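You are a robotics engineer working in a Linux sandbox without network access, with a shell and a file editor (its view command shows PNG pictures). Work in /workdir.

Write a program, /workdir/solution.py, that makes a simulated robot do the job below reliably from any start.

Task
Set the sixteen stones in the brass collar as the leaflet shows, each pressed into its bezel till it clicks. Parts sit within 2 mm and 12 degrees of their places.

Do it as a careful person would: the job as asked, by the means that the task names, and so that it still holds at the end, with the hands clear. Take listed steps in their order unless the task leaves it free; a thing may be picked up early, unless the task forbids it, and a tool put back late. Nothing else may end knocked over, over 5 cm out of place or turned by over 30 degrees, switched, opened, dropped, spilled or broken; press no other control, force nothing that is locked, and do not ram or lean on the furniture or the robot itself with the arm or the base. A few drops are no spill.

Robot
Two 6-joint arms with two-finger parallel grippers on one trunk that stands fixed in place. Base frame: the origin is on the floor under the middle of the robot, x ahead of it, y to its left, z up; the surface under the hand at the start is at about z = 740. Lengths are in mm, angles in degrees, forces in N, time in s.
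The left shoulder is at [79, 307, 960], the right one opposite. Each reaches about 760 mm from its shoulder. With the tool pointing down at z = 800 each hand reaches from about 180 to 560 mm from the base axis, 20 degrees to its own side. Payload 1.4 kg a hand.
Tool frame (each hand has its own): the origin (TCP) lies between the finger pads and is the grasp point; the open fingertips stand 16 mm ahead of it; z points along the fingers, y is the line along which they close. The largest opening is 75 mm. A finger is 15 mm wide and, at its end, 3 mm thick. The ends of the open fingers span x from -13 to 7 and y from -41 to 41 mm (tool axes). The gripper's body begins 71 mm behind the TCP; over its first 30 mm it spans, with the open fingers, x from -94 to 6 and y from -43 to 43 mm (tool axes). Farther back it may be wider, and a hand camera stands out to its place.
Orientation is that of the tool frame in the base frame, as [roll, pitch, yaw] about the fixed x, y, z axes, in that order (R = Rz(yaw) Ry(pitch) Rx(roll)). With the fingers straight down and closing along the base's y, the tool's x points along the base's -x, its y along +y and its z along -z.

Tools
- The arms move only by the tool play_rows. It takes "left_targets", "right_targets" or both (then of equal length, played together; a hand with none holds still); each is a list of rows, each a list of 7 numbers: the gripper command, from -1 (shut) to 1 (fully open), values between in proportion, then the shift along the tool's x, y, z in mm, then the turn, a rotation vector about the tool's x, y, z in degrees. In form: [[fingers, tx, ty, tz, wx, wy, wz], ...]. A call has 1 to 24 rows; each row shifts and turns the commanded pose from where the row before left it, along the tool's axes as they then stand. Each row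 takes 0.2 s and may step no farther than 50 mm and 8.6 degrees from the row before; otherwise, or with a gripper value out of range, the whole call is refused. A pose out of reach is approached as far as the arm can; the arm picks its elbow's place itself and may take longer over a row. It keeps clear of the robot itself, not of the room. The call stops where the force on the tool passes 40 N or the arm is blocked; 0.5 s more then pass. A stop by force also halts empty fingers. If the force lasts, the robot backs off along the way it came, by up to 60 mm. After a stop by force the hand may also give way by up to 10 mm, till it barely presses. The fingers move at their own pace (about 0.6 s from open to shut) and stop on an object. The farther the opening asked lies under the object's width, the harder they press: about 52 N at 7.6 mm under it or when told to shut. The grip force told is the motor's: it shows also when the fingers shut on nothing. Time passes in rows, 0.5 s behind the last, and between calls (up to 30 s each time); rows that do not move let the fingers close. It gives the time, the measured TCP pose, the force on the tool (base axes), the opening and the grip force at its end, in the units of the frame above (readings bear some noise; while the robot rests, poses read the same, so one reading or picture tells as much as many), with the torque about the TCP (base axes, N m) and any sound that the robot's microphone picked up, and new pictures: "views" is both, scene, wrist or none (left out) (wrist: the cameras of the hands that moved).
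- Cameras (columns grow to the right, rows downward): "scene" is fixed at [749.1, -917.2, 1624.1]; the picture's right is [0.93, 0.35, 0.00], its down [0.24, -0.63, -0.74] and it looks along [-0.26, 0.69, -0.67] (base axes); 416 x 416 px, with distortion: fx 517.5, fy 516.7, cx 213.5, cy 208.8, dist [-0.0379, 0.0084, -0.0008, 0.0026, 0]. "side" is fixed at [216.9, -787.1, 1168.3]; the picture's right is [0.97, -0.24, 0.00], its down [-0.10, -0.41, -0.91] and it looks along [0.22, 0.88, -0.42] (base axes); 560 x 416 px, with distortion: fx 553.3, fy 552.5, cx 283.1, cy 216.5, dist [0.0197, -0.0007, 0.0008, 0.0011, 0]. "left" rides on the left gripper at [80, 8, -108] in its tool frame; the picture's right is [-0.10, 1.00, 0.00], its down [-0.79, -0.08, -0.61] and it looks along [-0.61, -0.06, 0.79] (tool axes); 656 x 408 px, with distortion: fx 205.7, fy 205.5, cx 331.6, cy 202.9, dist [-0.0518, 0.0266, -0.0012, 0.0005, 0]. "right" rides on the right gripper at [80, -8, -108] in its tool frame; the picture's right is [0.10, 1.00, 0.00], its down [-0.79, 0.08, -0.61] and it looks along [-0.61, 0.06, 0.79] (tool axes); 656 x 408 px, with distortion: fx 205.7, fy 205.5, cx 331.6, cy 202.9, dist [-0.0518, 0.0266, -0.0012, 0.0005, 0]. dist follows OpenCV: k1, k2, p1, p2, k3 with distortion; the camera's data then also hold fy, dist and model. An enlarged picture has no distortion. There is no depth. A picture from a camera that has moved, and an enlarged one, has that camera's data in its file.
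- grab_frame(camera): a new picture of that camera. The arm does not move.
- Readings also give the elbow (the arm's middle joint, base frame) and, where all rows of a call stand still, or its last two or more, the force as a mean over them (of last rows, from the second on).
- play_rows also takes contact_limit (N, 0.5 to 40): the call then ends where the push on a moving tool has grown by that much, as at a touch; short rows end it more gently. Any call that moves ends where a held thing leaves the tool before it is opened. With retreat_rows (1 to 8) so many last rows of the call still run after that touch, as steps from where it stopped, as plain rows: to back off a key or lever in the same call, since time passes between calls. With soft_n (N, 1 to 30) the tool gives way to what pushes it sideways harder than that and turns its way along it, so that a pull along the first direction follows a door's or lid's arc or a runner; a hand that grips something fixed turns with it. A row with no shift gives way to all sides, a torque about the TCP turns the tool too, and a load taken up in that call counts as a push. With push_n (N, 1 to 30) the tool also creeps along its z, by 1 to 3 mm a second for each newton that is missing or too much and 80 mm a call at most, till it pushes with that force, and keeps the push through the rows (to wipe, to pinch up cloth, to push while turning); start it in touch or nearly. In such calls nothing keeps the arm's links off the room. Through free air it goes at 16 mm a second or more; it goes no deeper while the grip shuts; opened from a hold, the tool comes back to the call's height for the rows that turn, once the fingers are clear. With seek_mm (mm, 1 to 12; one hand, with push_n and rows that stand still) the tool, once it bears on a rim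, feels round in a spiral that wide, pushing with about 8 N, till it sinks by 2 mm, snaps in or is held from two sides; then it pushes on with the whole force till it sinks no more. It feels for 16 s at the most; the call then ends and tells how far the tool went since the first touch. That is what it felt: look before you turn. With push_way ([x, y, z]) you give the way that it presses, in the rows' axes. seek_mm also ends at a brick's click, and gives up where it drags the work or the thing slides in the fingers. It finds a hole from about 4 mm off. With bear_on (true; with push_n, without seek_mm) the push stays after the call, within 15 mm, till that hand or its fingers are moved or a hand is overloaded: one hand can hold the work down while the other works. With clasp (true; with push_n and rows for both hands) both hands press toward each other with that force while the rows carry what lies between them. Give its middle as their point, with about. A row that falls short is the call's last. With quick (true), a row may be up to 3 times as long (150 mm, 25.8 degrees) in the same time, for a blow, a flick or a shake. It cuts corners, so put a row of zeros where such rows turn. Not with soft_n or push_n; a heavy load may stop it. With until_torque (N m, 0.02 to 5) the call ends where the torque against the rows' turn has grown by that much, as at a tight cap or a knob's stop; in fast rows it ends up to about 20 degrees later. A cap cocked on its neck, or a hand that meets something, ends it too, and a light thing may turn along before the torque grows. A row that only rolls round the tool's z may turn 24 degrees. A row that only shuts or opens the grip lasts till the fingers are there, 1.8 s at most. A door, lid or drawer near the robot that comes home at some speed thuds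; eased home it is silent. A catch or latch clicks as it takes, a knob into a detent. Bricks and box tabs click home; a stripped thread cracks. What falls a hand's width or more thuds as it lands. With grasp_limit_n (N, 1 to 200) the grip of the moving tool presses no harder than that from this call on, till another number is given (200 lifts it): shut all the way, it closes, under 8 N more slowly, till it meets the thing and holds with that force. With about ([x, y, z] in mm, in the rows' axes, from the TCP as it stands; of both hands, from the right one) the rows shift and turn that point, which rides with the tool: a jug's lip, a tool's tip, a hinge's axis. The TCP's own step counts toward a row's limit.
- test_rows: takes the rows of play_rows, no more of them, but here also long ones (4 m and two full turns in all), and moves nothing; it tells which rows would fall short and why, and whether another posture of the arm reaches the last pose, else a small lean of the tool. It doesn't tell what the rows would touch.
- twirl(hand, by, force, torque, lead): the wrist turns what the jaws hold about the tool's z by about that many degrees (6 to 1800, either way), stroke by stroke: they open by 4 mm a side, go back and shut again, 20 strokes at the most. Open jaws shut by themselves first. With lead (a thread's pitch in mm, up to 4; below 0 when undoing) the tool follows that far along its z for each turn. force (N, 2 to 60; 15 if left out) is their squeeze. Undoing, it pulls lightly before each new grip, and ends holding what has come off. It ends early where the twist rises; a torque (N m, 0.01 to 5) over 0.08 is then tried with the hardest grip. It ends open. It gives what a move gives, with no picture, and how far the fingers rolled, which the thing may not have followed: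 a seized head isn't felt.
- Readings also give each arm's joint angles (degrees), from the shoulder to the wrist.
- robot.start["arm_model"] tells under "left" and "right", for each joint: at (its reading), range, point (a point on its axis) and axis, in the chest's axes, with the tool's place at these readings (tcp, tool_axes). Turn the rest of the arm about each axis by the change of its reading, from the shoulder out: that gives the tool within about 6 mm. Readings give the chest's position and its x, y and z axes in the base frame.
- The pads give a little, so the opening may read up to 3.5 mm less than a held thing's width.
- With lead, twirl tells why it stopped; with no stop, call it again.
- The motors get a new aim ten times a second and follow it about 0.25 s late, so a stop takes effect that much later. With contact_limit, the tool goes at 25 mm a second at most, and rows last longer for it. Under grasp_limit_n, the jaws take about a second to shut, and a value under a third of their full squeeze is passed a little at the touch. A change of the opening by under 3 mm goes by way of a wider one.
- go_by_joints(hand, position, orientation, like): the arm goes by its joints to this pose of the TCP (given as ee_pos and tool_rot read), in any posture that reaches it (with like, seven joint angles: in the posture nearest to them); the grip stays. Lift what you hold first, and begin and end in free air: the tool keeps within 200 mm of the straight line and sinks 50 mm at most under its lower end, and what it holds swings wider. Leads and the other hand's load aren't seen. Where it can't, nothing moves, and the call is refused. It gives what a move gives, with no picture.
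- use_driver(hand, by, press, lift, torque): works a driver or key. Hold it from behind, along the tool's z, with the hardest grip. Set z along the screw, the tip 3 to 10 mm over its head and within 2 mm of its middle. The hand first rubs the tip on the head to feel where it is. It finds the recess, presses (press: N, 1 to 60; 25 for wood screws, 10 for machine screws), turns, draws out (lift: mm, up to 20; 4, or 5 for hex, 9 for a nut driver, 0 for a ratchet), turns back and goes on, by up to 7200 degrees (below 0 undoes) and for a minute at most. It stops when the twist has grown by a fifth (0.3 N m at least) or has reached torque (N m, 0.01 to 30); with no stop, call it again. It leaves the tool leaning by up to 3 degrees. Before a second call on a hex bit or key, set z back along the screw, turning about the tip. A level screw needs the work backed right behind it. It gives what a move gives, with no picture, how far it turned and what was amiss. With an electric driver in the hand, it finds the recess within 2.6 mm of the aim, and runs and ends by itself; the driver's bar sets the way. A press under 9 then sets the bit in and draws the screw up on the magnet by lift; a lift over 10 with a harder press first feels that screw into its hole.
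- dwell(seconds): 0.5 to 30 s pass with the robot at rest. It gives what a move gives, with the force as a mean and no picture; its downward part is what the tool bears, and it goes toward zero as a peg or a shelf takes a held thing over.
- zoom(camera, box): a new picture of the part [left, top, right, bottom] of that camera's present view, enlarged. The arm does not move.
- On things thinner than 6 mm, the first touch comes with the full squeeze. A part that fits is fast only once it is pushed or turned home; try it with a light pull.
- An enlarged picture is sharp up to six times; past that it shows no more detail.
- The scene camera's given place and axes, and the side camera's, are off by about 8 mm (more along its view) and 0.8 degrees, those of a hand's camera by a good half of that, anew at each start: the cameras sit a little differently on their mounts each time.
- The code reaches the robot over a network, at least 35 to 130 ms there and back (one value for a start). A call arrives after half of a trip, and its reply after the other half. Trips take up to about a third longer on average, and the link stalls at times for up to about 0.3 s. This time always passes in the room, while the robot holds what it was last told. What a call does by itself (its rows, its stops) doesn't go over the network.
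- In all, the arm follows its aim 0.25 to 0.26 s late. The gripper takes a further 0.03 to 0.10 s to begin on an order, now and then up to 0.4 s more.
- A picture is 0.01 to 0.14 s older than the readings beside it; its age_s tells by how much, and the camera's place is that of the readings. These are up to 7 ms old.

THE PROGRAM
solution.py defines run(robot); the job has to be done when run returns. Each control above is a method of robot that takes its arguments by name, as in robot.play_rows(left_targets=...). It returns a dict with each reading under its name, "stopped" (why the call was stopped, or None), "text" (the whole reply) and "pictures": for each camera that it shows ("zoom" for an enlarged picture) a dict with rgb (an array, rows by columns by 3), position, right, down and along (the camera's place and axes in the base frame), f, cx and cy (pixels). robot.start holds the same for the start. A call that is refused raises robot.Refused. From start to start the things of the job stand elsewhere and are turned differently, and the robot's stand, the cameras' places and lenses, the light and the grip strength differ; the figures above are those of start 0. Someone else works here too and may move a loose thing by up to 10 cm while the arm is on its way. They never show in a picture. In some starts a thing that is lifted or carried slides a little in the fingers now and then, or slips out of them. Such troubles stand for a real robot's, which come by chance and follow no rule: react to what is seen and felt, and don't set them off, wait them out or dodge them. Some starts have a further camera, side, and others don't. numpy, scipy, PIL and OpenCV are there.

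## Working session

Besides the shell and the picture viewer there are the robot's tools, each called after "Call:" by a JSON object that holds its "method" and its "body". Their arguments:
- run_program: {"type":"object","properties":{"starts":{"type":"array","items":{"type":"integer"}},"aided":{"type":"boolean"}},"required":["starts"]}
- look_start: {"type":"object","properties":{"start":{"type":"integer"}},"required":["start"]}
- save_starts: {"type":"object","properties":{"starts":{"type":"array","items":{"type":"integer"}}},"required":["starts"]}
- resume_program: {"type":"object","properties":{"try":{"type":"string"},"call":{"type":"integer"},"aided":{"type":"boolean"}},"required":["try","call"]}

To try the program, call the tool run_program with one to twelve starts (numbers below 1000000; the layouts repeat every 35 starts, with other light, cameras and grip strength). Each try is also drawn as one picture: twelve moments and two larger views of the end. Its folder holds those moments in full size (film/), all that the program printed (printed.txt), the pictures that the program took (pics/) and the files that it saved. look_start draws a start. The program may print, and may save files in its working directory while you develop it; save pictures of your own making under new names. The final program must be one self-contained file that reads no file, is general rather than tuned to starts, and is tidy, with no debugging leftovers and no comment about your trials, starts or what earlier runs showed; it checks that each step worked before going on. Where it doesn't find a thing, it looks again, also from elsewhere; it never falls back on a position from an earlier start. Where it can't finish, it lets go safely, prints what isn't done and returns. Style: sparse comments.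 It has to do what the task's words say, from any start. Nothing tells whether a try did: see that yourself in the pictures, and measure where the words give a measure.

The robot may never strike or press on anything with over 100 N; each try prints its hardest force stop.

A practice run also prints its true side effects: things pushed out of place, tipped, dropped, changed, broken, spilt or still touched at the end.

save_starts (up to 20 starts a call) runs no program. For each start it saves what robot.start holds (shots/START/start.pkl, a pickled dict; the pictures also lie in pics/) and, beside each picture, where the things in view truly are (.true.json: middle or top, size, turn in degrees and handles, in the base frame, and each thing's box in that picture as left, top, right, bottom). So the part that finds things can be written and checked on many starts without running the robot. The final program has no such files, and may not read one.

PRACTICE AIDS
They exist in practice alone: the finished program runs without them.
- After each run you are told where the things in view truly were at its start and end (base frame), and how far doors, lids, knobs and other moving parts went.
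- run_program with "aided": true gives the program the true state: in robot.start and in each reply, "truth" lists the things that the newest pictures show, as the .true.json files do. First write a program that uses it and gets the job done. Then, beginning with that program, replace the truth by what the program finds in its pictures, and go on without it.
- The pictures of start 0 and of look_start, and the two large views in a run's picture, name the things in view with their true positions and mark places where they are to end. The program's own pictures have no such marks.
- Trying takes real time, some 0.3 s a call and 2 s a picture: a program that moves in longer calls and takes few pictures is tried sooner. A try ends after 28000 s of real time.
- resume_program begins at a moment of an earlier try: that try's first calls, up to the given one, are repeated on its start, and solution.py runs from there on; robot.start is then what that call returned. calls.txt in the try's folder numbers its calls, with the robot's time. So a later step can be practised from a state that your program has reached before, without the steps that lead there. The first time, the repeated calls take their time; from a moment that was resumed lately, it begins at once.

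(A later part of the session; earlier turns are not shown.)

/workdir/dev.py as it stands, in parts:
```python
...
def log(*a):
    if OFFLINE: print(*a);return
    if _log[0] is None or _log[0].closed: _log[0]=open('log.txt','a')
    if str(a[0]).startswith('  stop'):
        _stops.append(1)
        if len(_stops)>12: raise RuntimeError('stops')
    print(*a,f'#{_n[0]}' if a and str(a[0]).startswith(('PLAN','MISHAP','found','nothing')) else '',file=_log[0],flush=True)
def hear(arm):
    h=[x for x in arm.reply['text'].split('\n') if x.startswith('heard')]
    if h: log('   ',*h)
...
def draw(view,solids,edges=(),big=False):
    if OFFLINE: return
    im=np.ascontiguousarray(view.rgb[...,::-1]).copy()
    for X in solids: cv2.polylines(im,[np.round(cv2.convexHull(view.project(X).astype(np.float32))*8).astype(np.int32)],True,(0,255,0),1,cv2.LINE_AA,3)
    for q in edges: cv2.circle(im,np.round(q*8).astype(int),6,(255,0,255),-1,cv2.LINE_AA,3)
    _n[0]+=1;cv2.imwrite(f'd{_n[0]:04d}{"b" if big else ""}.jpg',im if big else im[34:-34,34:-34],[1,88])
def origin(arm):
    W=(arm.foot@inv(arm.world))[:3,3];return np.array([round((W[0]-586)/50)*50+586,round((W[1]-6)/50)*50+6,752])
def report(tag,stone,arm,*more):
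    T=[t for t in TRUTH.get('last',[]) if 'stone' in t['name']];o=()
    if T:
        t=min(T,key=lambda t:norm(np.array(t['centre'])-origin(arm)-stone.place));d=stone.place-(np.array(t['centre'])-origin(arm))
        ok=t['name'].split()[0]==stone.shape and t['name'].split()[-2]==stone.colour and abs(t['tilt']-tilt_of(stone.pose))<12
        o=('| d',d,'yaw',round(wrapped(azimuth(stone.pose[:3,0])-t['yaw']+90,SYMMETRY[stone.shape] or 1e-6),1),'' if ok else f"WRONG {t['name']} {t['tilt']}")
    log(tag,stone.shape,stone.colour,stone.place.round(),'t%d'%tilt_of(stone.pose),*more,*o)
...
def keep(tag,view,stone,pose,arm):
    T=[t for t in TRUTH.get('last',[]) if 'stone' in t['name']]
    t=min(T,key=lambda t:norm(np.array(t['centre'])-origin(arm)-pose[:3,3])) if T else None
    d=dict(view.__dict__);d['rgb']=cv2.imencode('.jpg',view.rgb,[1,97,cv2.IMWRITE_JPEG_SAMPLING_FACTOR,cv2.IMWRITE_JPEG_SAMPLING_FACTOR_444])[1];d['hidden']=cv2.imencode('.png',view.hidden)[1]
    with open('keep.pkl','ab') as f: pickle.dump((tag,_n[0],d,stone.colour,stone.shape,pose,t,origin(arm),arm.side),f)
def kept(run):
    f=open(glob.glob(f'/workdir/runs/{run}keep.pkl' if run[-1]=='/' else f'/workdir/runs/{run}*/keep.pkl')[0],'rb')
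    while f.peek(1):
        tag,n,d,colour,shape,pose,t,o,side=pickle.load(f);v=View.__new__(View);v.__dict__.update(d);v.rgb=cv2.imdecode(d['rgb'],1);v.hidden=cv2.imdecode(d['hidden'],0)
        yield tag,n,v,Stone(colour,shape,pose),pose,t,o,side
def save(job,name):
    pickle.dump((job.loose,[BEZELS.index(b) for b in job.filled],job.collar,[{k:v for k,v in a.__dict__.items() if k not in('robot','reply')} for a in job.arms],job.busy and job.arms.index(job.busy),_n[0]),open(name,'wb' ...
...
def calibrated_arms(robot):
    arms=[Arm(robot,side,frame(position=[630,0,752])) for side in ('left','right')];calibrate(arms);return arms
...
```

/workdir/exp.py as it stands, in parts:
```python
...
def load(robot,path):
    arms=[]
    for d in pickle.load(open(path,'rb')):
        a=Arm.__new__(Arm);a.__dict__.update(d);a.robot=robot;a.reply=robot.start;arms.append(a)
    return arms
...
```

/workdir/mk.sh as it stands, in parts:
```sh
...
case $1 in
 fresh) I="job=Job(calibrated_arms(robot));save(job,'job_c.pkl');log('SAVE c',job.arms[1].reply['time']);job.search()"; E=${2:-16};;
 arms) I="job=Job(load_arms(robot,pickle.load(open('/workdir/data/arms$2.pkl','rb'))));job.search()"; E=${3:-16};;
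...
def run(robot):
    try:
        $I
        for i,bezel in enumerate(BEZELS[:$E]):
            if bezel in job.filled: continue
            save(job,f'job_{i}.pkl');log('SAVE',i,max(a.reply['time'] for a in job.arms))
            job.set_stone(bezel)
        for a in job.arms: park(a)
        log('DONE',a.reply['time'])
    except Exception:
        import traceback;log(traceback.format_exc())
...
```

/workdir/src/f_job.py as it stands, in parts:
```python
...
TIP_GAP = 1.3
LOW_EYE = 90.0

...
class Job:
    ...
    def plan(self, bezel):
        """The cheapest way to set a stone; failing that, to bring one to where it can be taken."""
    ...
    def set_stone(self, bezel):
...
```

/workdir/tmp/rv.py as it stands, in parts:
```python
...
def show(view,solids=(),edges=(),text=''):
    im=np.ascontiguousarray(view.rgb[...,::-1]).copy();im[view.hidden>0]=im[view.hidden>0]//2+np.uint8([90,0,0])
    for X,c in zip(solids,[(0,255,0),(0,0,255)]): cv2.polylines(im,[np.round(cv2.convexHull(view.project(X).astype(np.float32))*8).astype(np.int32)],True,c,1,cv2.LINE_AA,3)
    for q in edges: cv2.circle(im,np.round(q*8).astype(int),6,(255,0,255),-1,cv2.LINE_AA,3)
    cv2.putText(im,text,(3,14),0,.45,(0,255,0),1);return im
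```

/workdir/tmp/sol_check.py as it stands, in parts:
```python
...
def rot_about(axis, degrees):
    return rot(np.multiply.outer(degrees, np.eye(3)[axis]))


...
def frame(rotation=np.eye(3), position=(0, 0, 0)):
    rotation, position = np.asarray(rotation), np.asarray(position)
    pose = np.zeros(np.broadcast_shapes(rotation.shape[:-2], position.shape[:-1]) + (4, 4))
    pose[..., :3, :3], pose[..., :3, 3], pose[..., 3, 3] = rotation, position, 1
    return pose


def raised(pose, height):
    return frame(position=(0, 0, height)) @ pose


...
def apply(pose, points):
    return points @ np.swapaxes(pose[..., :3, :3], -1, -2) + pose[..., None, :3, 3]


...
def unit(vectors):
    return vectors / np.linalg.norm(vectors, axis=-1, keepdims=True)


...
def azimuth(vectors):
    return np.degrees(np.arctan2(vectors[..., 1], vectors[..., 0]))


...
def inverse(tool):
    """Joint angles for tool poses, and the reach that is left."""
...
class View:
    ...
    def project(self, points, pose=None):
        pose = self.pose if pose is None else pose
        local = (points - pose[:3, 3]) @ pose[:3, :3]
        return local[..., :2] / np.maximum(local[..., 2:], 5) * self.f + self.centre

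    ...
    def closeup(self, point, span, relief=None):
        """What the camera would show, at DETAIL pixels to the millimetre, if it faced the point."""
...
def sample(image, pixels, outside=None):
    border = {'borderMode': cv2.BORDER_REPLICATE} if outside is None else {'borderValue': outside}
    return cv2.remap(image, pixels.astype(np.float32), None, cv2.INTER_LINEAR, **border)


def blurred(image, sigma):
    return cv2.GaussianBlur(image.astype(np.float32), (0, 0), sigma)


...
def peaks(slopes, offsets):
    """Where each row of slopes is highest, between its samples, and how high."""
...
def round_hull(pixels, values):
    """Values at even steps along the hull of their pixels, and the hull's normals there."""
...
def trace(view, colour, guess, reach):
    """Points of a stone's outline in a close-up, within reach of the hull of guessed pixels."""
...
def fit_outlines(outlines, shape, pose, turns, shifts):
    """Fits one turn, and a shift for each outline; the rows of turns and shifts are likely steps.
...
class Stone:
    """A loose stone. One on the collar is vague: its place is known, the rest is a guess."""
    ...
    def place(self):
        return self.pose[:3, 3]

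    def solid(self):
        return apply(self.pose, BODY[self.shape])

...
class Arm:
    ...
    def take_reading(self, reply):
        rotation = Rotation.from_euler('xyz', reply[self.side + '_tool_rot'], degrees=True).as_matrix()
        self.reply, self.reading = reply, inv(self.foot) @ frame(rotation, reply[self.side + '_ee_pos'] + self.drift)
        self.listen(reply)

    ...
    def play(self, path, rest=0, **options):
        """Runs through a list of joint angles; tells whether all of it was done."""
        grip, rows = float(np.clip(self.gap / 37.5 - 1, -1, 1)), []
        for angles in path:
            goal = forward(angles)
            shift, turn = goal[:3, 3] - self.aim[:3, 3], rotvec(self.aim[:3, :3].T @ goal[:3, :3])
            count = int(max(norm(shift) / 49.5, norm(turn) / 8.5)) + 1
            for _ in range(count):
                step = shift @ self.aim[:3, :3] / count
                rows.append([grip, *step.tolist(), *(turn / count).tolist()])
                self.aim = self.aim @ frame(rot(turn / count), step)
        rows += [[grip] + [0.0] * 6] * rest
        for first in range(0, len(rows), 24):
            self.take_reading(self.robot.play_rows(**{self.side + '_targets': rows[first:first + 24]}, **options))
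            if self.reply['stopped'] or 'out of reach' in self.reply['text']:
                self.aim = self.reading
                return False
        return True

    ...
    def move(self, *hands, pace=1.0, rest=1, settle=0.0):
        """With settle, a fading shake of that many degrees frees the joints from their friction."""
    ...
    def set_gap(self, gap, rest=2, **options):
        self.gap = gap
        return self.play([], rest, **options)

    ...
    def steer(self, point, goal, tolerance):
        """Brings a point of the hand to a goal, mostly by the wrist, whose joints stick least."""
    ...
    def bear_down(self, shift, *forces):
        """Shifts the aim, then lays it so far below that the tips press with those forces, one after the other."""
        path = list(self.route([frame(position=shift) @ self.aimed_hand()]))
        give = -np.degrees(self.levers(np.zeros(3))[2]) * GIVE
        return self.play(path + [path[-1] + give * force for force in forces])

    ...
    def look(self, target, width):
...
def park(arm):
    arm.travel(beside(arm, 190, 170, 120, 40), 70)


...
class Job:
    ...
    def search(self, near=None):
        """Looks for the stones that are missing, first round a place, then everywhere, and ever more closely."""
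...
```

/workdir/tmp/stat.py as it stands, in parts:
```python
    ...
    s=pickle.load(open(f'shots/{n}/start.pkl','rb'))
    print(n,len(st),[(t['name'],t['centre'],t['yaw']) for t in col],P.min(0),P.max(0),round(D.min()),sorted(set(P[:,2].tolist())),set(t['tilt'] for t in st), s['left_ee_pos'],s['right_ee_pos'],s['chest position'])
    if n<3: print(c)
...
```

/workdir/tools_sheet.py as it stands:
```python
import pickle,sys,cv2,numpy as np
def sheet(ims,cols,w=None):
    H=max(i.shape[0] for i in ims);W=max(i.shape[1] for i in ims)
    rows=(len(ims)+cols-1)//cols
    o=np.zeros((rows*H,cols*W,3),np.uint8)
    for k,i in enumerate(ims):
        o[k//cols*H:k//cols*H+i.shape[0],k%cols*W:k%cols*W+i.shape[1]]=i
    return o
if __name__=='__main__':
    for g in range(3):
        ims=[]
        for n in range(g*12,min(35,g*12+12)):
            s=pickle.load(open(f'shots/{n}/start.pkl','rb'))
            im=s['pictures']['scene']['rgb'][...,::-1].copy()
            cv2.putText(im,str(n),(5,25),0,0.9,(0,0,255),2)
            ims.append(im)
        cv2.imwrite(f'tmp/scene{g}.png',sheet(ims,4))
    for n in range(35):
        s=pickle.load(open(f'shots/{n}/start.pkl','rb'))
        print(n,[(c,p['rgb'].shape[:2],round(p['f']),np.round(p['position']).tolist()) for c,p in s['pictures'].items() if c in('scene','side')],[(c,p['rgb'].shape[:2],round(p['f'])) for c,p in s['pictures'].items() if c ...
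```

```bash
cd /workdir/tmp && cat > t35.py <<'E'
from rv import *
import re
S=[]
for f in sorted(glob.glob('/workdir/runs/03[3-7]*/log.txt')+glob.glob('/workdir/runs/040*/log.txt')):
    want={}
    for blk in open(f).read().split('PLAN ')[1:]:
        h=blk.split('\n')[0]
        if ' set [' not in h: continue
        h0,head,tilt=map(int,re.search(r'\((-?\d+), -?\d+\)->\((-?\d+), (-?\d+)\)',h).groups())
        d=re.search(r'  drop .*\| d \[(.*?)\]',blk);l=re.search(r'  lies .*t0 \[(.*?)\] \| d \[(.*?)\]',blk)
        if not(d and l) or tilt<30: continue
        e=np.array(d.group(1).split(),float)-np.array(l.group(2).split(),float)
        lt=float(l.group(1).split(',')[0] or 0)
        hv=np.array(re.search(r'hover \[.*?\] \[(.*?)\]',blk).group(1).split(),float)
        un,ray=map(float,re.search(r'under (\S+) ray (\S+)',blk).groups())
        u=lambda a:np.array([np.cos(np.radians(a)),np.sin(np.radians(a)),0])
        want[int(h.split('#')[1])+1]=dict(run=f[14:-8],tilt=tilt,err=e@u(head),lt=lt,hov=hv@u(h0),hz=hv[2],under=un,ray=ray)
    if not want: continue
    for tag,n,v,s,pose,t,o,side in kept(f[14:-7]):
        if tag=='hover' and n in want: S.append(dict(want[n],view=v,stone=s,side=side))
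pickle.dump(S,open('hov.pkl','wb'));print(len(S))
for x in S:
    if x['tilt']>=43: print(x['run'],x['side'],x['stone'].shape,x['stone'].colour,x['tilt'],'err %.1f lt %d hov %.1f hz %.1f under %.1f z %.0f'%(x['err'],x['lt'],x['hov'],x['hz'],x['under'],x['stone'].place[2]))
E
python t35.py
```

```text
182
036_start9 left square blue 43 err -1.6 lt 0 hov -0.4 hz 5.3 under 0.0 z -1
036_start9 left small teal 43 err 0.1 lt 0 hov 0.0 hz 3.8 under 0.8 z -2
036_start9 left small red 49 err 0.6 lt 0 hov -0.3 hz 2.2 under 0.6 z -4
036_start9 right small red 43 err -0.4 lt 0 hov 1.1 hz 3.6 under 0.9 z -2
037_start39 right square blue 49 err -0.2 lt 0 hov -0.3 hz 1.1 under 0.4 z -5
037_start39 right small teal 43 err -0.0 lt 0 hov -1.1 hz 1.7 under 1.0 z -4
037_start39 right oval orange 43 err -1.1 lt 0 hov -2.7 hz 2.2 under 0.7 z -4
037_start39 left small red 43 err 0.1 lt 0 hov -0.8 hz 2.2 under 1.2 z -4
037_start44 left square blue 43 err -0.2 lt 0 hov 0.3 hz 3.3 under 0.2 z -3
037_start44 left small red 49 err 1.3 lt 0 hov 1.7 hz 2.0 under 1.4 z -4
037_start44 right small red 43 err 0.2 lt 0 hov 1.1 hz 4.0 under 0.5 z -2
040_start30 right square blue 43 err -0.3 lt 0 hov -1.0 hz 2.0 under 0.4 z -4
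040_start39 right square blue 49 err -1.4 lt 0 hov -0.8 hz 2.1 under 0.7 z -4
040_start39 left small red 43 err -0.3 lt 0 hov -0.3 hz 2.1 under 1.1 z -4
040_start39 right small red 53 err 0.4 lt 0 hov -3.9 hz 2.9 under 0.6 z -3
040_start39 right small teal 43 err 0.7 lt 0 hov -3.2 hz 1.8 under 0.9 z -4
040_start39 right oval orange 43 err 0.2 lt 0 hov -3.1 hz 3.0 under 0.4 z -3
040_start44 left square blue 43 err -0.4 lt 0 hov -0.8 hz 2.2 under 0.6 z -4
040_start44 left small red 49 err 1.8 lt 18 hov 1.9 hz 4.0 under 0.9 z -2
040_start44 left small red 49 err 1.1 lt 22 hov 2.9 hz 0.7 under 1.4 z -5
040_start44 left small red 49 err 1.3 lt 19 hov 2.1 hz 1.0 under 1.4 z -5
040_start44 left small red 49 err 2.8 lt 0 hov 2.6 hz 1.2 under 1.2 z -5
040_start44 right small red 43 err -0.9 lt 0 hov -1.8 hz 4.8 under 0.6 z -1
040_start44 left small teal 43 err -3.6 lt 5 hov 3.0 hz 1.7 under 1.7 z -4
040_start65 right square blue 43 err 0.2 lt 0 hov -1.0 hz 1.2 under -0.1 z -5
040_start74 right square blue 49 err -0.4 lt 0 hov -1.4 hz 1.1 under 0.6 z -5
040_start74 left small red 43 err 0.2 lt 0 hov 0.4 hz 1.5 under 1.0 z -4
040_start74 right small red 53 err -0.2 lt 0 hov -0.9 hz 1.4 under 1.0 z -5
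040_start74 right small teal 43 err 0.3 lt 0 hov -1.1 hz 1.7 under 0.6 z -4
040_start74 right oval orange 43 err -0.3 lt 0 hov -0.6 hz 1.6 under 1.3 z -4
040_start79 left square blue 43 err -0.4 lt 0 hov -3.9 hz 4.2 under 0.5 z -2
040_start79 left small red 49 err -0.6 lt 0 hov -0.2 hz 3.6 under 0.6 z -2
040_start79 right small red 43 err 0.4 lt 0 hov 0.8 hz 4.6 under 0.7 z -1
```

```bash
cd /workdir/tmp && cat > t36.py <<'E'
from rv import *
S=pickle.load(open('hov.pkl','rb'))
T=[x for x in S if x['tilt']>=43 and x['stone'].shape=='small']
T=[x for x in T if '44' in x['run'] and x['side']=='left'][1:6]+[x for x in T if x['side']=='left' and '44' not in x['run']][:5]
ims=[]
for x in T:
    v,s=x['view'],x['stone'];n=v.closeup(s.place,26)
    e=trace(n,s.colour,n.project(s.solid()),.8)
    n.rgb=cv2.resize(n.rgb,None,fx=1.7,fy=1.7,interpolation=cv2.INTER_CUBIC);n.hidden=cv2.resize(n.hidden,None,fx=1.7,fy=1.7);n.f*=1.7;n.centre=(n.centre+.5)*1.7-.5
    ims.append(show(n,[],(e+.5)*1.7-.5,'%s %.1f'%(x['run'],x['err'])))
cv2.imwrite('a.png',np.vstack([np.hstack(ims[:5]),np.hstack(ims[5:])]))
E
python t36.py; sed -n '/^SAVE 12/,/^SAVE 13/p' ../runs/040_start44/log.txt | cut -c1-165 | grep -v "over \[\|steer" | sed -n 7,80p
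```

```text
  touch [-0.1 -1.1  1.7] [ 1.9 -0.4  3.7] 
  shut 14.0 15.0 moved [ 0.3 -0.4  1.2] 0.0 under 1.2 ray -0.33 [5.5 6.3] 
  high 61.0 [-4.4 -0.9  1.7] 
    err [ 0.6 -0.  -3.2] -0.0 fix [-4.6 -0.2  1.8] [-0.1 -0.2  1.5] 
    err [-0.3 -0.5 -1.9] -0.0 fix [-4.8 -0.1  1.5] [-0.  -0.1  1.4] 
  drop small teal [-39. 107.  17.] t0 | d [1.8 1.4 0.4] yaw -0.0  
  lies small teal [-40. 107.   9.] t0 [128] | d [0.5 1.9 0. ] yaw -0.0 WRONG small round teal stone 128 
  press [-0.6  1.1 -1.6] [ 0.3 -0.7  7.3] 
  press [-2.4  0.5 -4.8] [ 2.9 -0.5 13.6] 
MISHAP it has not clicked #295
vague small teal [-36. 104.  11.] t0 4 0 | d [0.5 3.3 2. ] yaw -0.0 WRONG small round teal stone 140 
PLAN small teal stone at 72 degrees left relay [-36. 104.  11.] (-14, 43)->(-30, 43) held [-2.4  0.  -2.6] gap 31 cost 4.1 tilt 0->0 t 2624.3 #299
  touch [ 0.9 -0.2  2.8] [0.1 0.  0.4] 
  gap 0.0 15.0 
MISHAP it is not between the fingers #300
vague small teal [-40. 108.  11.] t0 4 0 | d [-1.6  3.3  2. ] yaw -0.0 WRONG small round teal stone 126 
PLAN small teal stone at 72 degrees left relay [-40. 108.  11.] (16, 43)->(-30, 43) held [-2.4  0.  -2.6] gap 31 cost 5.1 tilt 0->0 t 2653.2 #304
  touch [-1.1  1.3 -2.5] [-1.8  0.8  0.4] 
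  lifted 17.5 2.3693386765624638 
found small teal [-319.  163.   -5.] t165 4 0.45 | d [-3.7  3.   1.2] yaw 0.0  #310
PLAN small teal stone at 72 degrees right relay [-126. -293.    6.] (-60, 2)->(-15, 2) held [-6.2  0.  -5.8] gap 31 cost 0.6 tilt 0->0 t 2714.9 #310
  touch [ 0.9 -0.8  0.7] [-1.6  0.9  1.9] 
  shut 13.5 15.0 moved [-0.1  0.5 -0.3] 0.0 under 0.5 ray -0.83 [5.7 6.9] 
found small teal [-312.  -66.   -4.] t0 2 0.67 | d [-3.3 -0.   2.3] yaw -0.0  #314
PLAN small teal stone at 72 degrees left set [-312.  -66.   -6.] (-46, 37)->(-29, 37) held [-3.6 -0.  -4.8] gap 31 cost 2.7 tilt 0->0 t 2766.4 #314
  touch [-1.2 -1.   0.8] [-0.7  0.4  3.3] 
  shut 13.5 15.0 moved [0.1 0.1 0. ] 0.0 under 0.5 ray -0.33 [5.  6.1] 
  high 62.0 None 
found small teal [-331.   53.   -4.] t0 2 0.64 | d [-4.3  0.8  2.4] yaw -0.0  #320
collar again [-0.7 -5.6  0. ] -0.47518616477748993 False 
PLAN small teal stone at 72 degrees left set [-331.   53.   -6.] (-39, 43)->(-45, 43) held [-4.1  0.  -4.4] gap 31 cost 3.0 tilt 0->0 t 2835.2 #320
  touch [ 0.1 -0.3  2. ] [-1.2  0.8  5.3] 
  shut 13.5 15.0 moved [-0.   0.  -0.2] 0.0 under 1.7 ray -0.24 [5.  6.5] 
  high 48.0 [-0.7 -4.4  0.1] 
    err [-3.2  1.  -4.7] 0.0 fix [-0.7 -4.4  0.1] [-0.8 -0.3 -0.5] 
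    err [-0.1  1.5  0.4] 0.0 fix [-0.7 -4.4  0.1] [-0.8 -0.3 -0.5] 
    err [-0.2  0.7 -2.1] -0.0 fix [-0.7 -4.4  0.1] [-0.8 -0.3 -0.5] 
  drop small teal [-35. 102.  16.] t0 | d [-0.2 -0.1  0.2] yaw -0.0  
  lies small teal [-35. 103.   8.] t0 [5] | d [ 5.6  0.6 -8.4] yaw -0.0  
  press [-1.9  2.2 -3.6] [ 8.3 -2.4  5.9] 
  press [-3.   1.  -9.2] [ 2.6 -0.6 13.1] 
MISHAP it has not clicked #329
vague small teal [-36. 101.  11.] t0 4 0 | d [-0.6  1.5 -8. ] yaw -0.0 WRONG small round teal stone 89 
collar again [-1.6 -4.8  0. ] -0.8251762975992178 False 
PLAN small teal stone at 72 degrees left relay [-36. 101.  11.] (0, 43)->(-45, 43) held [-2.4 -0.  -2.6] gap 31 cost 4.2 tilt 0->0 t 2923.1 #333
  touch [0.9 1.5 1.8] [-8.5  3.9  1.9] 
  gap 0.0 15.0 
MISHAP it is not between the fingers #334
vague small teal [-40. 105.  11.] t0 4 0 | d [ 0.1  2.9 -5. ] yaw -0.0 WRONG small round teal stone 95 
PLAN small teal stone at 72 degrees right relay [-40. 105.  11.] (29, 49)->(30, 49) held [-2.6  0.  -2.3] gap 31 cost 5.1 tilt 0->0 t 2959.2 #338
MISHAP it lies otherwise #339
vague small teal [-38. 106.  11.] t0 4 0 | d [ 2.4  3.7 -5. ] yaw -0.0 WRONG small round teal stone 95 
collar again [-0.8 -1.5  0. ] 1.3866649666755217 False 
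PLAN small teal stone at 72 degrees left relay [-38. 106.  11.] (-31, 43)->(-45, 43) held [-2.4  0.  -2.6] gap 31 cost 6.6 tilt 0->0 t 2992.3 #343
MISHAP it lies otherwise #344
vague small teal [-42. 104.  11.] t0 4 0 | d [-2.1  1.5 -5. ] yaw -0.0 WRONG small round teal stone 95 
collar again [-0.7 -3.3  0. ] 1.1687762714533119 False 
PLAN small teal stone at 72 degrees left relay [-42. 104.  11.] (1, 43)->(-45, 43) held [-2.4  0.  -2.6] gap 31 cost 6.7 tilt 0->0 t 3024.8 #348
  touch [-0.2  0.3  0.5] [0.1 0.2 0.1] 
  lifted 14.8 8.580327654910459 
found small teal [-329.   51.   -2.] t93 2 0.41 | d [-5.1  0.4  3.1] yaw 0.0  #352
PLAN small teal stone at 72 degrees right relay [-329.   51.   -4.] (-67, -36)->(30, 53) held [-10.6   0.   -8.4] gap 31 cost 3.2 tilt 93->4 t 3075.9 #352
  touch [-0.8 -0.7  2.1] [-0.1 -1.5  3.3] 
  shut 13.5 15.0 moved [-0.8  0.5  0. ] 0.0 under 1.9 ray -1.0 [1.7 2.3] 
found small teal [-282.  -22.   -3.] t0 2 0.85 | d [-3.9  0.9  2.6] yaw 0.0  #356
PLAN small teal stone at 72 degrees left set [-282.  -22.   -6.] (-41, 43)->(-44, 43) held [-4.1  0.  -4.4] gap 31 cost 3.0 tilt 0->0 t 3122.6 #356
  touch [ 0.4 -0.7  1.7] [-3.5  3.8  4.9] 
  shut 13.5 15.0 moved [ 0.  -0.3  0.9] 0.0 under 1.5 ray -0.23 [5.2 5.9] 
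  high 47.0 [-4.5 -5.2  6. ] 
    err [-3.1 -1.8 -2.7] -0.0 fix [-4.5 -5.2  6. ] [ 0.5 -0.6  1.2] 
    err [-0.3 -0.4 -0.6] -0.0 fix [-3.8 -5.2  5.8] [ 0.2 -1.   0.9] 
  drop small teal [-38. 102.  20.] t0 | d [0.7 1.3 0.3] yaw 0.0  
  lies small teal [-39. 102.  13.] t1 [3] | d [ 0.4 -0.2 -2.7] yaw -0.0  
    heard: snap 
```

View /workdir/tmp/a.png

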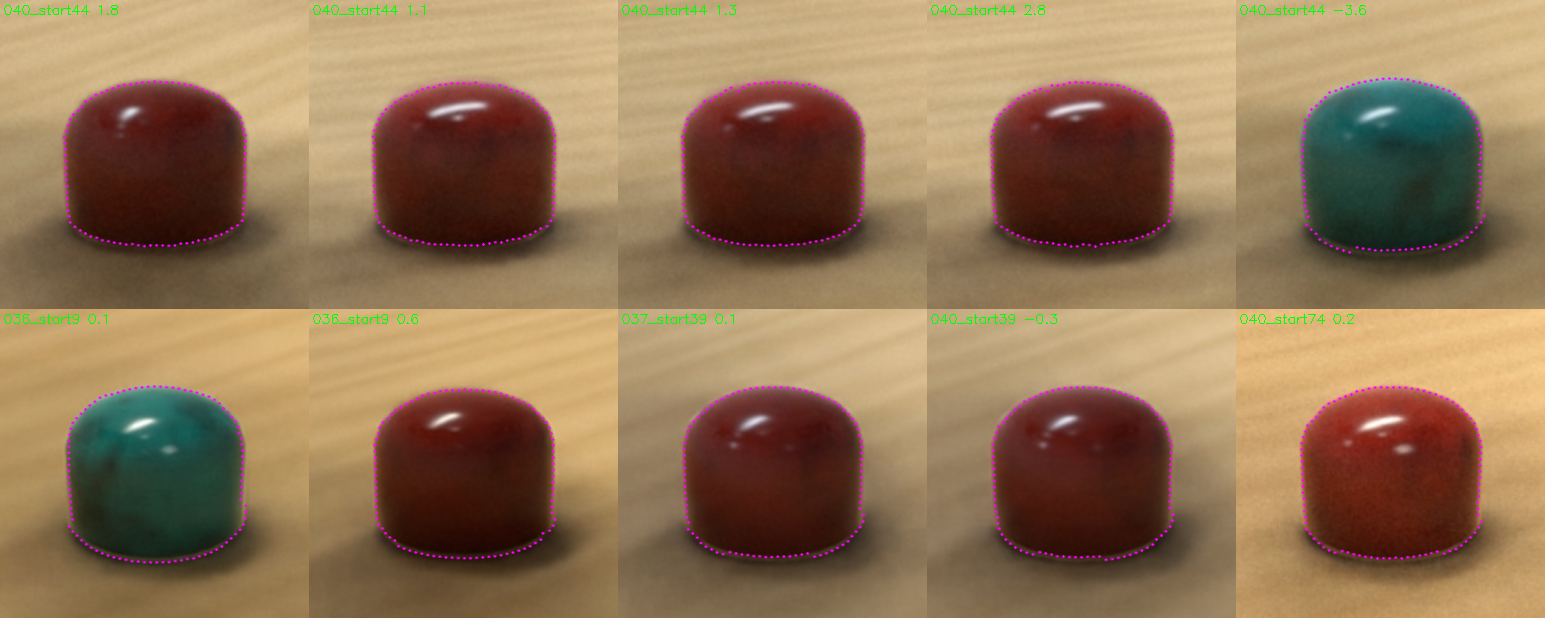

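```bash
cd /workdir/tmp && grep -h "^errors\|^tips" ../runs/040_start44/log.txt; cat > t37.py <<'E'
from rv import *
S=pickle.load(open('hov.pkl','rb'))
def refine(near,solid,mode):
    ring,normals=round_hull(near.project(solid),near.project(solid))
    off=np.arange(-6,6.1,.5);lines=ring[:,None]+normals[:,None]*off[:,None]
    free=(sample(blurred(near.hidden,2.5),lines,1)<.02).all(1)
    c=sample(blurred(near.rgb,.7),lines)
    if 'lin' in mode: c=(c/255)**2.2*255
    if 'log' in mode: c=np.log(c+25)*60
    g=norm(np.gradient(c,axis=1),axis=2)
    sh,st=peaks(g,off)
    ok=free&(abs(sh)<4)&(st>np.percentile(st,25))
    if 'top' in mode: ok&=normals[:,1]<.3
    return (ring+normals*sh[:,None])[ok]
out=[]
for x in S:
    v,s=x['view'],x['stone'];n=v.closeup(s.place,44);ray=unit(s.place-v.pose[:3,3]);r=[]
    for mode in ('srgb','lin','log','srgbtop'):
        e=refine(n,s.solid(),mode)
        p,m=fit_outlines([(n,e)],s.shape,s.pose,np.eye(3)[2:]*5,np.eye(3)*2.5)
        r.append((p[:3,3]-s.place)@ray)
    x['var']=r
    k=1-x['ray']**2/(x['ray']**2+.15)
    out.append([x['tilt'],x['err'],k,x['hov'],x['under']]+r)
    if x['tilt']>=43: print(x['run'],x['side'],s.shape,s.colour,x['tilt'],'err %.1f'%x['err'],np.array(r))
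O=np.array(out);pickle.dump(O,open('O.pkl','wb'))
np.set_printoptions(precision=2)
for lo,hi in ((30,30),(37,37),(43,60)):
    o=O[(O[:,0]>=lo)&(O[:,0]<=hi)&(abs(O[:,1])<3.3)];print(lo,len(o),'now',o[:,1].mean().round(2),o[:,1].std().round(2),'variants',(o[:,1:2]+o[:,2:3]*o[:,5:]).mean(0),(o[:,1:2]+o[:,2:3]*o[:,5:]).std(0),'hov corr',np.corrcoef(o[:,1],o[:,3])[0,1].round(2),np.polyfit(o[:,3],o[:,1],1))
E
python t37.py
```

```text
tips left [ 0.   2.5 -5.   0.   2.6 -5. ] 1.0364633904509164 [ 0.  71.2 -0.3] [ 0.   5.8 -0.1] 
errors [-0.5 -0.1  0.7  0.9  1.4  1.4 -9.5 24.5 -5.   3.7  2.7 -2.5  0.8  0.2  0.1  0.2] rms [0.6 1.4 1.8 0.3 0.2 0.2] tip [0.5 0.2 0.4] t 55.1 
tips right [ 0.  -6.6  4.4  0.  -2.6  3. ] 0.823044275162956 [ 0.  87.2 -4.2] [ 0.   3.8 -0.4] 
tips right [ 0.  -2.8  3.   0.  -2.6  3.2] 0.9254151458116487 [ 0.  79.6 -1.2] [ 0.   5.6 -0.3] 
errors [  0.4   0.6   0.4   2.1  -1.4  -2.8   5.4 -11.2   0.5  -3.7  -4.1   2.8   5.3   0.   -0.2  -0.3] rms [1.3 1.  0.9 0.3 0.3 0.2] tip [ 1.4 -0.8 -1.1] t 129.9 
036_start9 left square blue 43 err -1.6 [ 0.9 -1.2  1.9 -0.7]
036_start9 left small teal 43 err 0.1 [2.5 0.5 3.2 1.5]
036_start9 left small red 49 err 0.6 [ 0.7 -0.3  1.6 -0.3]
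036_start9 right small red 43 err -0.4 [ 2.1 -0.4  2.9  1.1]
037_start39 right square blue 49 err -0.2 [-1.5 -3.3  1.8 -2. ]
037_start39 right small teal 43 err -0.0 [1.9 0.4 2.7 0.5]
037_start39 right oval orange 43 err -1.1 [2.2 1.5 3.8 1.5]
037_start39 left small red 43 err 0.1 [1.6 0.7 2.3 0.8]
037_start44 left square blue 43 err -0.2 [ 0.3 -2.4  2.5 -0.9]
037_start44 left small red 49 err 1.3 [-0.7 -2.8  0.6 -1.9]
037_start44 right small red 43 err 0.2 [1.9 0.5 2.6 0.7]
040_start30 right square blue 43 err -0.3 [ 0.2 -1.5  1.6 -1.3]
040_start39 right square blue 49 err -1.4 [-1.  -3.5  2.  -1.8]
040_start39 left small red 43 err -0.3 [1.5 0.6 2.1 0.6]
040_start39 right small red 53 err 0.4 [-0.9 -2.4  0.2 -1.7]
040_start39 right small teal 43 err 0.7 [1.7 0.6 2.5 0.6]
040_start39 right oval orange 43 err 0.2 [2.2 1.7 3.8 1.6]
040_start44 left square blue 43 err -0.4 [ 0.5 -1.4  2.5 -0.7]
040_start44 left small red 49 err 1.8 [-0.9 -2.5  0.3 -1.8]
040_start44 left small red 49 err 1.1 [-2.1 -4.  -0.4 -3.1]
040_start44 left small red 49 err 1.3 [-1.9 -3.6 -0.2 -2.9]
040_start44 left small red 49 err 2.8 [-1.5 -3.4 -0.2 -2.7]
040_start44 right small red 43 err -0.9 [2.  0.9 2.7 0.9]
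040_start44 left small teal 43 err -3.6 [-0.8 -2.2  0.4 -1.8]
040_start65 right square blue 43 err 0.2 [ 0.5 -1.3  2.  -1.2]
040_start74 right square blue 49 err -0.4 [-0.8 -2.4  1.7 -1.7]
040_start74 left small red 43 err 0.2 [ 1.2 -0.8  1.7 -0.2]
040_start74 right small red 53 err -0.2 [-1.2 -2.3  0.2 -1.5]
040_start74 right small teal 43 err 0.3 [1.3 0.4 2.1 0.4]
040_start74 right oval orange 43 err -0.3 [ 0.4 -0.3  1.5  0.1]
040_start79 left square blue 43 err -0.4 [ 0.3 -1.4  1.9 -1. ]
040_start79 left small red 49 err -0.6 [-0.2 -1.2  0.6 -0.8]
040_start79 right small red 43 err 0.4 [1.7 0.2 2.3 0.4]
30 121 now -0.1 0.81 variants [0.21 0.05 0.26 0.29] [1.06 0.9  1.17 0.99] hov corr 0.06 [ 0.04 -0.06]
37 28 now -0.05 0.8 variants [0.61 0.12 0.88 0.67] [1.11 1.17 1.14 1.01] hov corr 0.47 [0.28 0.33]
43 32 now 0.09 0.88 variants [ 0.35 -0.87  1.41 -0.44] [1.09 1.36 0.76 1.08] hov corr 0.51 [0.26 0.21]
```

```bash
cd /workdir/tmp && cat > t38.py <<'E'
from rv import *
S=pickle.load(open('hov.pkl','rb'))
def width(near,solid,mode):
    ring,normals=round_hull(near.project(solid),near.project(solid))
    off=np.arange(-6,6.1,.5);lines=ring[:,None]+normals[:,None]*off[:,None]
    c=sample(blurred(near.rgb,.7),lines)
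    if 'lin' in mode: c=(c/255)**2.2*255
    if 'log' in mode: c=np.log(c+25)*60
    g=norm(np.gradient(c,axis=1),axis=2)
    sh,st=peaks(g,off)
    l,r,t,b=[np.median(sh[normals@w>.93])/DETAIL for w in ([-1,0],[1,0],[0,-1],[0,1])]
    return l+r,t+b
out=[]
for x in S:
    v,s=x['view'],x['stone'];n=v.closeup(s.place,44);D=norm(s.place-v.pose[:3,3]);r=[]
    W,H=np.ptp(n.project(s.solid()),axis=0)/DETAIL
    for mode in ('srgb','lin','log'):
        w,h=width(n,s.solid(),mode);r+=[-w/W*D,-h/H*D]
    k=1-x['ray']**2/(x['ray']**2+.15)
    out.append([x['tilt'],x['err'],k,x['hov'],x['under']]+r)
    if x['tilt']>=43: print(x['run'],x['side'],s.shape,s.colour,x['tilt'],'err %.1f'%x['err'],np.array(r),'->',x['err']+k*np.array(r[::2]),round(D))
O=np.array(out)
np.set_printoptions(precision=2)
for lo,hi in ((30,30),(37,37),(43,60)):
    o=O[(O[:,0]>=lo)&(O[:,0]<=hi)&(abs(O[:,1])<3.3)];print(lo,len(o),'now',o[:,1].mean().round(2),o[:,1].std().round(2),'variants',(o[:,1:2]+o[:,2:3]*o[:,5:]).mean(0),(o[:,1:2]+o[:,2:3]*o[:,5:]).std(0))
E
python t38.py
```

```text
036_start9 left square blue 43 err -1.6 [ 0.   3.3 -1.  -4.2  1.   3.8] -> [-1.6 -2.3 -1. ] 139
036_start9 left small teal 43 err 0.1 [2.2 4.3 1.1 3.  2.7 5.1] -> [1.6 0.8 1.9] 142
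036_start9 left small red 49 err 0.6 [ 0.4  3.4 -0.1 -5.1  1.5  4.2] -> [1.  0.5 1.9] 141
036_start9 right small red 43 err -0.4 [1.9 4.  0.3 3.  3.  4.7] -> [ 0.9 -0.2  1.7] 143
037_start39 right square blue 49 err -0.2 [-0.9  5.4 -2.2 -6.3 -0.1  6.6] -> [-1.  -2.2 -0.3] 151
037_start39 right small teal 43 err -0.0 [1.7 4.4 0.5 3.5 2.4 5.1] -> [1.2 0.3 1.7] 152
037_start39 right oval orange 43 err -1.1 [2.8 3.8 2.7 0.8 3.9 6.1] -> [0.9 0.8 1.7] 145
037_start39 left small red 43 err 0.1 [1.6 3.6 0.5 2.6 2.2 4.2] -> [1.3 0.5 1.7] 149
037_start44 left square blue 43 err -0.2 [ 0.   4.1 -1.4 -5.6  1.   4.7] -> [-0.2 -1.2  0.5] 149
037_start44 left small red 49 err 1.3 [-1.1  2.7 -2.4 -8.5  0.3  3.7] -> [ 0.3 -0.9  1.5] 149
037_start44 right small red 43 err 0.2 [1.6 4.1 0.4 3.3 2.8 4.8] -> [1.3 0.5 2.2] 143
040_start30 right square blue 43 err -0.3 [-0.4  3.9 -1.3  0.6  0.4  4.6] -> [-0.6 -1.3  0. ] 144
040_start39 right square blue 49 err -1.4 [-0.7  5.2 -2.  -5.9  0.   6. ] -> [-2.  -3.2 -1.4] 150
040_start39 left small red 43 err -0.3 [1.5 3.3 0.8 2.4 2.3 3.9] -> [0.8 0.3 1.3] 149
040_start39 right small red 53 err 0.4 [-0.5 -4.2 -1.8 -6.4  0.1  3. ] -> [-0.1 -1.3  0.5] 145
040_start39 right small teal 43 err 0.7 [1.8 3.7 0.3 2.9 2.8 4.4] -> [2.  0.9 2.7] 149
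040_start39 right oval orange 43 err 0.2 [ 2.9  4.2  2.5 -0.8  3.4  6.6] -> [2.2 2.  2.6] 146
040_start44 left square blue 43 err -0.4 [ 0.2  4.4 -1.1 -3.4  1.1  5.3] -> [-0.2 -1.2  0.5] 147
040_start44 left small red 49 err 1.8 [-1.   0.8 -2.6 -9.5  0.1  2.4] -> [ 0.9 -0.6  1.8] 148
040_start44 left small red 49 err 1.1 [-2.   2.9 -3.5 -7.6 -0.8  4. ] -> [-0.8 -2.1  0.4] 151
040_start44 left small red 49 err 1.3 [-2.   2.7 -3.1 -7.5 -0.3  3.6] -> [-0.4 -1.4  1.1] 150
040_start44 left small red 49 err 2.8 [-1.8  2.4 -3.  -8.  -0.3  3.8] -> [ 1.1 -0.   2.5] 150
040_start44 right small red 43 err -0.9 [1.6 4.1 0.7 3.2 2.6 4.7] -> [ 0.2 -0.5  0.9] 139
040_start44 left small teal 43 err -3.6 [-0.8  1.6 -2.3  0.4  0.2  2.7] -> [-4.2 -5.2 -3.4] 151
040_start65 right square blue 43 err 0.2 [-0.4  4.  -1.3  1.7  0.8  4.6] -> [-0.1 -0.7  0.8] 144
040_start74 right square blue 49 err -0.4 [-0.8 -4.1 -2.  -7.8 -0.   5.1] -> [-1.1 -2.2 -0.4] 142
040_start74 left small red 43 err 0.2 [ 0.7  3.3 -0.2 -5.7  1.7  4. ] -> [0.7 0.  1.4] 157
040_start74 right small red 53 err -0.2 [-0.4 -4.5 -1.4 -6.4  0.1  3. ] -> [-0.6 -1.5 -0.1] 141
040_start74 right small teal 43 err 0.3 [1.  3.4 0.  2.4 2.2 4. ] -> [1.  0.3 1.9] 143
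040_start74 right oval orange 43 err -0.3 [1.2 3.  0.6 2.6 2.2 5. ] -> [0.6 0.2 1.4] 144
040_start79 left square blue 43 err -0.4 [-0.2  3.6 -1.3 -3.8  0.8  4.3] -> [-0.6 -1.4  0.2] 154
040_start79 left small red 49 err -0.6 [-0.   1.6 -0.9 -6.1  0.7  2.6] -> [-0.6 -1.4  0.1] 154
040_start79 right small red 43 err 0.4 [1.2 4.  0.1 3.4 2.5 4.6] -> [1.2 0.4 2.1] 148
30 121 now -0.1 0.81 variants [ 0.77  0.12  0.5  -0.7   1.12  0.53] [1.01 1.52 0.93 1.52 1.12 1.56]
37 28 now -0.05 0.8 variants [1.32 1.52 0.93 0.02 1.66 2.14] [1.06 1.61 1.13 1.83 1.05 1.62]
43 32 now 0.09 0.88 variants [ 0.29  2.18 -0.56 -2.07  1.05  3.56] [1.02 2.2  1.16 3.6  1.03 1.  ]
```

```bash
cd /workdir/tmp && cat > t39.py <<'E'
from rv import *
S=pickle.load(open('hov.pkl','rb'))
out=[]
for x in S:
    v,s=x['view'],x['stone'];n=v.closeup(s.place,44);ray=unit(s.place-v.pose[:3,3]);r=[]
    e=trace(n,s.colour,n.project(s.solid()),.8)
    low=(n.project(s.solid()[48:96])[:,1].min()-4)
    for keep_ in (e[:,1]<1e9,e[:,1]<low):
      for sh in (2.5,):
        p,m=fit_outlines([(n,e[keep_])],s.shape,s.pose,np.eye(3)[2:]*5,np.eye(3)*sh)
        r.append((p[:3,3]-s.place)@ray)
    k=1-x['ray']**2/(x['ray']**2+.15)
    err=x['err']+(1 if x['lt']>10 else 0)
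    out.append([x['tilt'],err,k,x['hov'],list(SYMMETRY).index(s.shape)]+r)
    if x['tilt']>=49 or abs(err)>1.6: print(x['run'],x['side'],s.shape,s.colour,x['tilt'],'err %.1f'%err,np.array(r),'->',err+k*np.array(r),'hov %.1f'%x['hov'])
O=np.array(out);pickle.dump(O,open('O.pkl','wb'))
np.set_printoptions(precision=2)
for lo,hi in ((30,30),(37,37),(43,43),(49,60)):
  for sh in range(5):
    o=O[(O[:,0]>=lo)&(O[:,0]<=hi)&(abs(O[:,1])<3.3)&(O[:,4]==sh)]
    if len(o)>1: print(lo,list(SYMMETRY)[sh],len(o),'now',o[:,1].mean().round(2),o[:,1].std().round(2),'variants',(o[:,1:2]+o[:,2:3]*o[:,5:]).mean(0),(o[:,1:2]+o[:,2:3]*o[:,5:]).std(0))
E
python t39.py
```

```text
035_start21 right small white 30 err -2.5 [0.3 1. ] -> [-2.4 -2.1] hov -2.9
035_start27 right small teal 30 err -1.7 [-0.2 -1. ] -> [-1.8 -2.1] hov -0.9
035_start33 right oval blue 30 err 2.2 [-0.1  4.6] -> [2.2 4.2] hov -1.2
036_start9 left square blue 43 err -1.6 [0.  0.2] -> [-1.6 -1.5] hov -0.4
036_start9 left small red 49 err 0.6 [-0.3 -0.3] -> [0.4 0.3] hov -0.3
037_start39 right square blue 49 err -0.2 [-0.  -0.8] -> [-0.2 -0.9] hov -0.3
037_start44 left small red 49 err 1.3 [ 0.1 -1.4] -> [1.3 0. ] hov 1.7
037_start46 left oval orange 30 err -2.0 [-0.   0.5] -> [-2.  -1.8] hov 0.8
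037_start50 right small red 30 err 1.7 [-0.   1.8] -> [1.7 2.5] hov -2.4
037_start59 left small white 30 err -1.9 [-0.1  0.2] -> [-2.  -1.9] hov -1.8
037_start59 left large teal 30 err 1.7 [ 0.  -0.4] -> [1.7 1.5] hov -0.0
040_start39 right square blue 49 err -1.4 [ 0.1 -0.6] -> [-1.4 -1.9] hov -0.8
040_start39 right small red 53 err 0.4 [-0.  -1.7] -> [ 0.4 -1.2] hov -3.9
040_start44 right small white 37 err -2.1 [-0.1  4.2] -> [-2.1  0.2] hov -1.3
040_start44 left large teal 30 err 1.7 [-0.   5.3] -> [1.7 4. ] hov -1.0
040_start44 left small red 49 err 2.8 [ 0.1 -1.6] -> [2.9 1.3] hov 1.9
040_start44 left small red 49 err 2.1 [-0.  -2.6] -> [ 2.  -0.3] hov 2.9
040_start44 left small red 49 err 2.3 [ 0.2 -2.1] -> [2.5 0.4] hov 2.1
040_start44 left small red 49 err 2.8 [ 0.2 -2.1] -> [3.  0.8] hov 2.6
040_start44 left small teal 37 err 2.4 [0.  0.7] -> [2.4 2.8] hov 1.5
040_start44 left small teal 43 err -3.6 [ 0.3 -0.1] -> [-3.4 -3.7] hov 3.0
040_start74 left small white 30 err -1.9 [-0.1  0.1] -> [-2.  -1.9] hov -1.7
040_start74 right square blue 49 err -0.4 [-0.1 -0.8] -> [-0.5 -1.2] hov -1.4
040_start74 right small red 53 err -0.2 [ 0.  -1.4] -> [-0.2 -1.6] hov -0.9
040_start79 left small red 49 err -0.6 [ 0.1 -1. ] -> [-0.5 -1.4] hov -0.2
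30 small 51 now -0.15 0.83 variants [-0.17  0.56] [0.85 1.36]
30 large 23 now 0.18 0.59 variants [0.19 0.56] [0.58 1.08]
30 oval 34 now -0.09 0.9 variants [-0.08  0.27] [0.9  1.33]
30 square 12 now -0.39 0.62 variants [-0.39 -0.03] [0.63 0.7 ]
37 small 15 now 0.05 1.0 variants [-0.03  0.79] [0.99 1.2 ]
37 large 3 now 0.26 0.82 variants [0.21 1.5 ] [0.86 0.84]
37 oval 4 now -0.0 0.79 variants [0.05 0.42] [0.83 0.51]
37 square 6 now -0.33 0.43 variants [-0.34 -0.02] [0.45 0.42]
43 small 11 now 0.04 0.42 variants [0.11 0.7 ] [0.47 0.72]
43 oval 3 now -0.4 0.54 variants [-0.45  0.31] [0.59 1.04]
43 square 6 now -0.45 0.57 variants [-0.49 -0.5 ] [0.55 0.51]
49 small 9 now 1.28 1.2 variants [ 1.31 -0.18] [1.26 0.98]
49 square 3 now -0.68 0.52 variants [-0.7  -1.33] [0.48 0.42]
```

```bash
cd /workdir/tmp && cat > t40.py <<'E'
import glob,re,numpy as np,collections
C=collections.Counter()
for f in sorted(glob.glob('/workdir/runs/0[2-4]*/log.txt')):
    for blk in open(f).read().split('PLAN ')[1:]:
        h=blk.split('\n')[0]
        l=re.search(r'  lies .*t\d+ \[(.*?)\] \| d \[(.*?)\]',blk)
        if ' set [' not in h or not l: continue
        lt=float(l.group(1).split(',')[0] or -1);d=np.array(l.group(2).split(),float)
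        n=blk.count('  press');ok='not clicked' not in blk
        C[('flat' if 0<=lt<4 and d[2]>-2.5 else 'other',n,ok)]+=1
        if not(0<=lt<4 and d[2]>-2.5) or n>1: print(f[14:-8],h[:32],re.search(r'->(\(.*?\))',h).group(1),lt,d,n,ok)
print(C)
E
python t40.py
```

```text
037_start50 small teal stone at 72 degrees l (-45, 12) 0.0 [-0.9  2.4 -2.5] 1 True
040_start44 small red stone at 78 degrees le (-45, 49) 18.0 [-0.1  0.4  0.4] 2 False
040_start44 small red stone at 78 degrees le (-45, 49) 22.0 [ 1.   0.9 -0.8] 2 False
040_start44 small red stone at 78 degrees le (-44, 49) 19.0 [ 0.  -1.1 -0.2] 2 False
040_start44 small teal stone at 72 degrees l (-29, 37) 128.0 [0.5 1.9 0. ] 2 False
040_start44 small teal stone at 72 degrees l (-45, 43) 5.0 [ 5.6  0.6 -8.4] 2 False
040_start44 small teal stone at 72 degrees l (-44, 43) 3.0 [ 0.4 -0.2 -2.7] 1 True
040_start65 oval blue stone at -18 degrees l (0, 22) 19.0 [-1.4  2.6  0.4] 2 True
Counter({('flat', 1, True): 415, ('other', 2, False): 5, ('other', 1, True): 2, ('other', 2, True): 1})
```

```bash
cd /workdir && sed -i 's/^LOW_EYE = 90.0/LOW_EYE = 55.0/' src/f_job.py && cat > solution.py <<'F'
import sys; sys.path.insert(0,'/workdir')
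from dev import *
import dev
def run(robot):
    rng=np.random.default_rng(int(abs(robot.start['left_ee_pos'][0])*1000))
    cur={};done=set()
    def spoil(bezel): return cur.get('off',0)
    dev.SPOIL=spoil
    lu=Job.line_up
    def line_up(self,plan,held,bezel):
        cur.clear()
        if bezel not in done:
            done.add(bezel);h=rot_about(2,azimuth(plan.end[:3,1])-90);a=rng.choice([-1,1])*rng.uniform(1.3,3.2);z=rng.choice([-1.2,0,4])
            cur.update(off=h@[a,rng.uniform(-.4,.4),z],var=rng.choice(3));log('EXP',bezel.shape,round(a,2),z,cur['var'])
        cur['n']=0
        return lu(self,plan,held,bezel)
    Job.line_up=line_up
    pk=dev.peek
    def peek(job,arm,stone,seat):
        v=arm.look(stone.place,90);keep('lies',v,stone,seat,arm);draw(v.closeup(stone.place,44),[])
        T=[t for t in TRUTH.get('last',[]) if 'stone' in t['name']];t=min(T,key=lambda t:norm(np.array(t['centre'])-origin(arm)-stone.place))
        report('  lies',stone,arm,[t['tilt']]);cur['bad']=t['tilt']>4 or t['centre'][2]>763
        log('  bad',cur['bad'],t['tilt'],t['centre'][2])
    dev.peek=peek
    pr=Job.press
    def press(self,arm,seat,newtons):
        cur['n']+=1
        if not(cur['bad'] and cur.get('var') and cur['n']==1): return pr(self,arm,seat,newtons)
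        rotation, top = arm.hand()[:3, :3], seat[:3, 3] + [0, 0, HALF_HEIGHT]
        point = np.array([-np.interp(-rotation[2, 0], (-.35, 0, .35, .65), (10, 6, 3, 1.5)), 0, 0])
        hand = frame(rotation, top - rotation @ point)
        arm.set_gap(0, 3)
        arm.move(raised(hand, 11), settle=.4)
        arm.steer(point, top + [0, 0, 11], 1)
        if cur['var']==1:
            arm.bear_down([0,0,-7])
            way=arm.hand()[:3,:3].T@[0,0,-1]
            r=arm.robot.play_rows(**{arm.side+'_targets':[[-1,0,0,0,0,0,0]]*8},push_n=8,seek_mm=3,push_way=way.tolist());arm.take_reading(r);arm.aim=arm.reading;hear(arm)
            log('  seek',apply(arm.hand(), point)[0] - top,[l[:200] for l in r['text'].split('\n') if 'seek' in l or 'felt' in l or 'sank' in l or 'touch' in l])
        else:
            arm.bear_down([0,0,-9],1,2)
            q=inverse(arm.aim)[0];arm.play([q+SHAKE*[1,.3,.3,1.5,1.5,0]*s*(-1)**i for i,s in enumerate([.5,.8,1,1,1,1,.8,.6,.4,.2,0])])
            log('  rub',apply(arm.hand(), point)[0] - top)
        arm.move(raised(arm.hand(), 25))
        peek(self,arm,Stone('red','small',seat),seat)
    Job.press=press
    try:
        job=Job(calibrated_arms(robot));save(job,'job_c.pkl');log('SAVE c',job.arms[1].reply['time']);job.search()
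        for i,bezel in enumerate(BEZELS):
            save(job,f'job_{i}.pkl');log('SAVE',i,max(a.reply['time'] for a in job.arms))
            job.set_stone(bezel)
        for a in job.arms: park(a)
        log('DONE',a.reply['time'])
    except Exception:
        import traceback;log(traceback.format_exc())
F
sed -i 's/if len(_stops)>12/if len(_stops)>25/' dev.py
```

```text
(no output)
```

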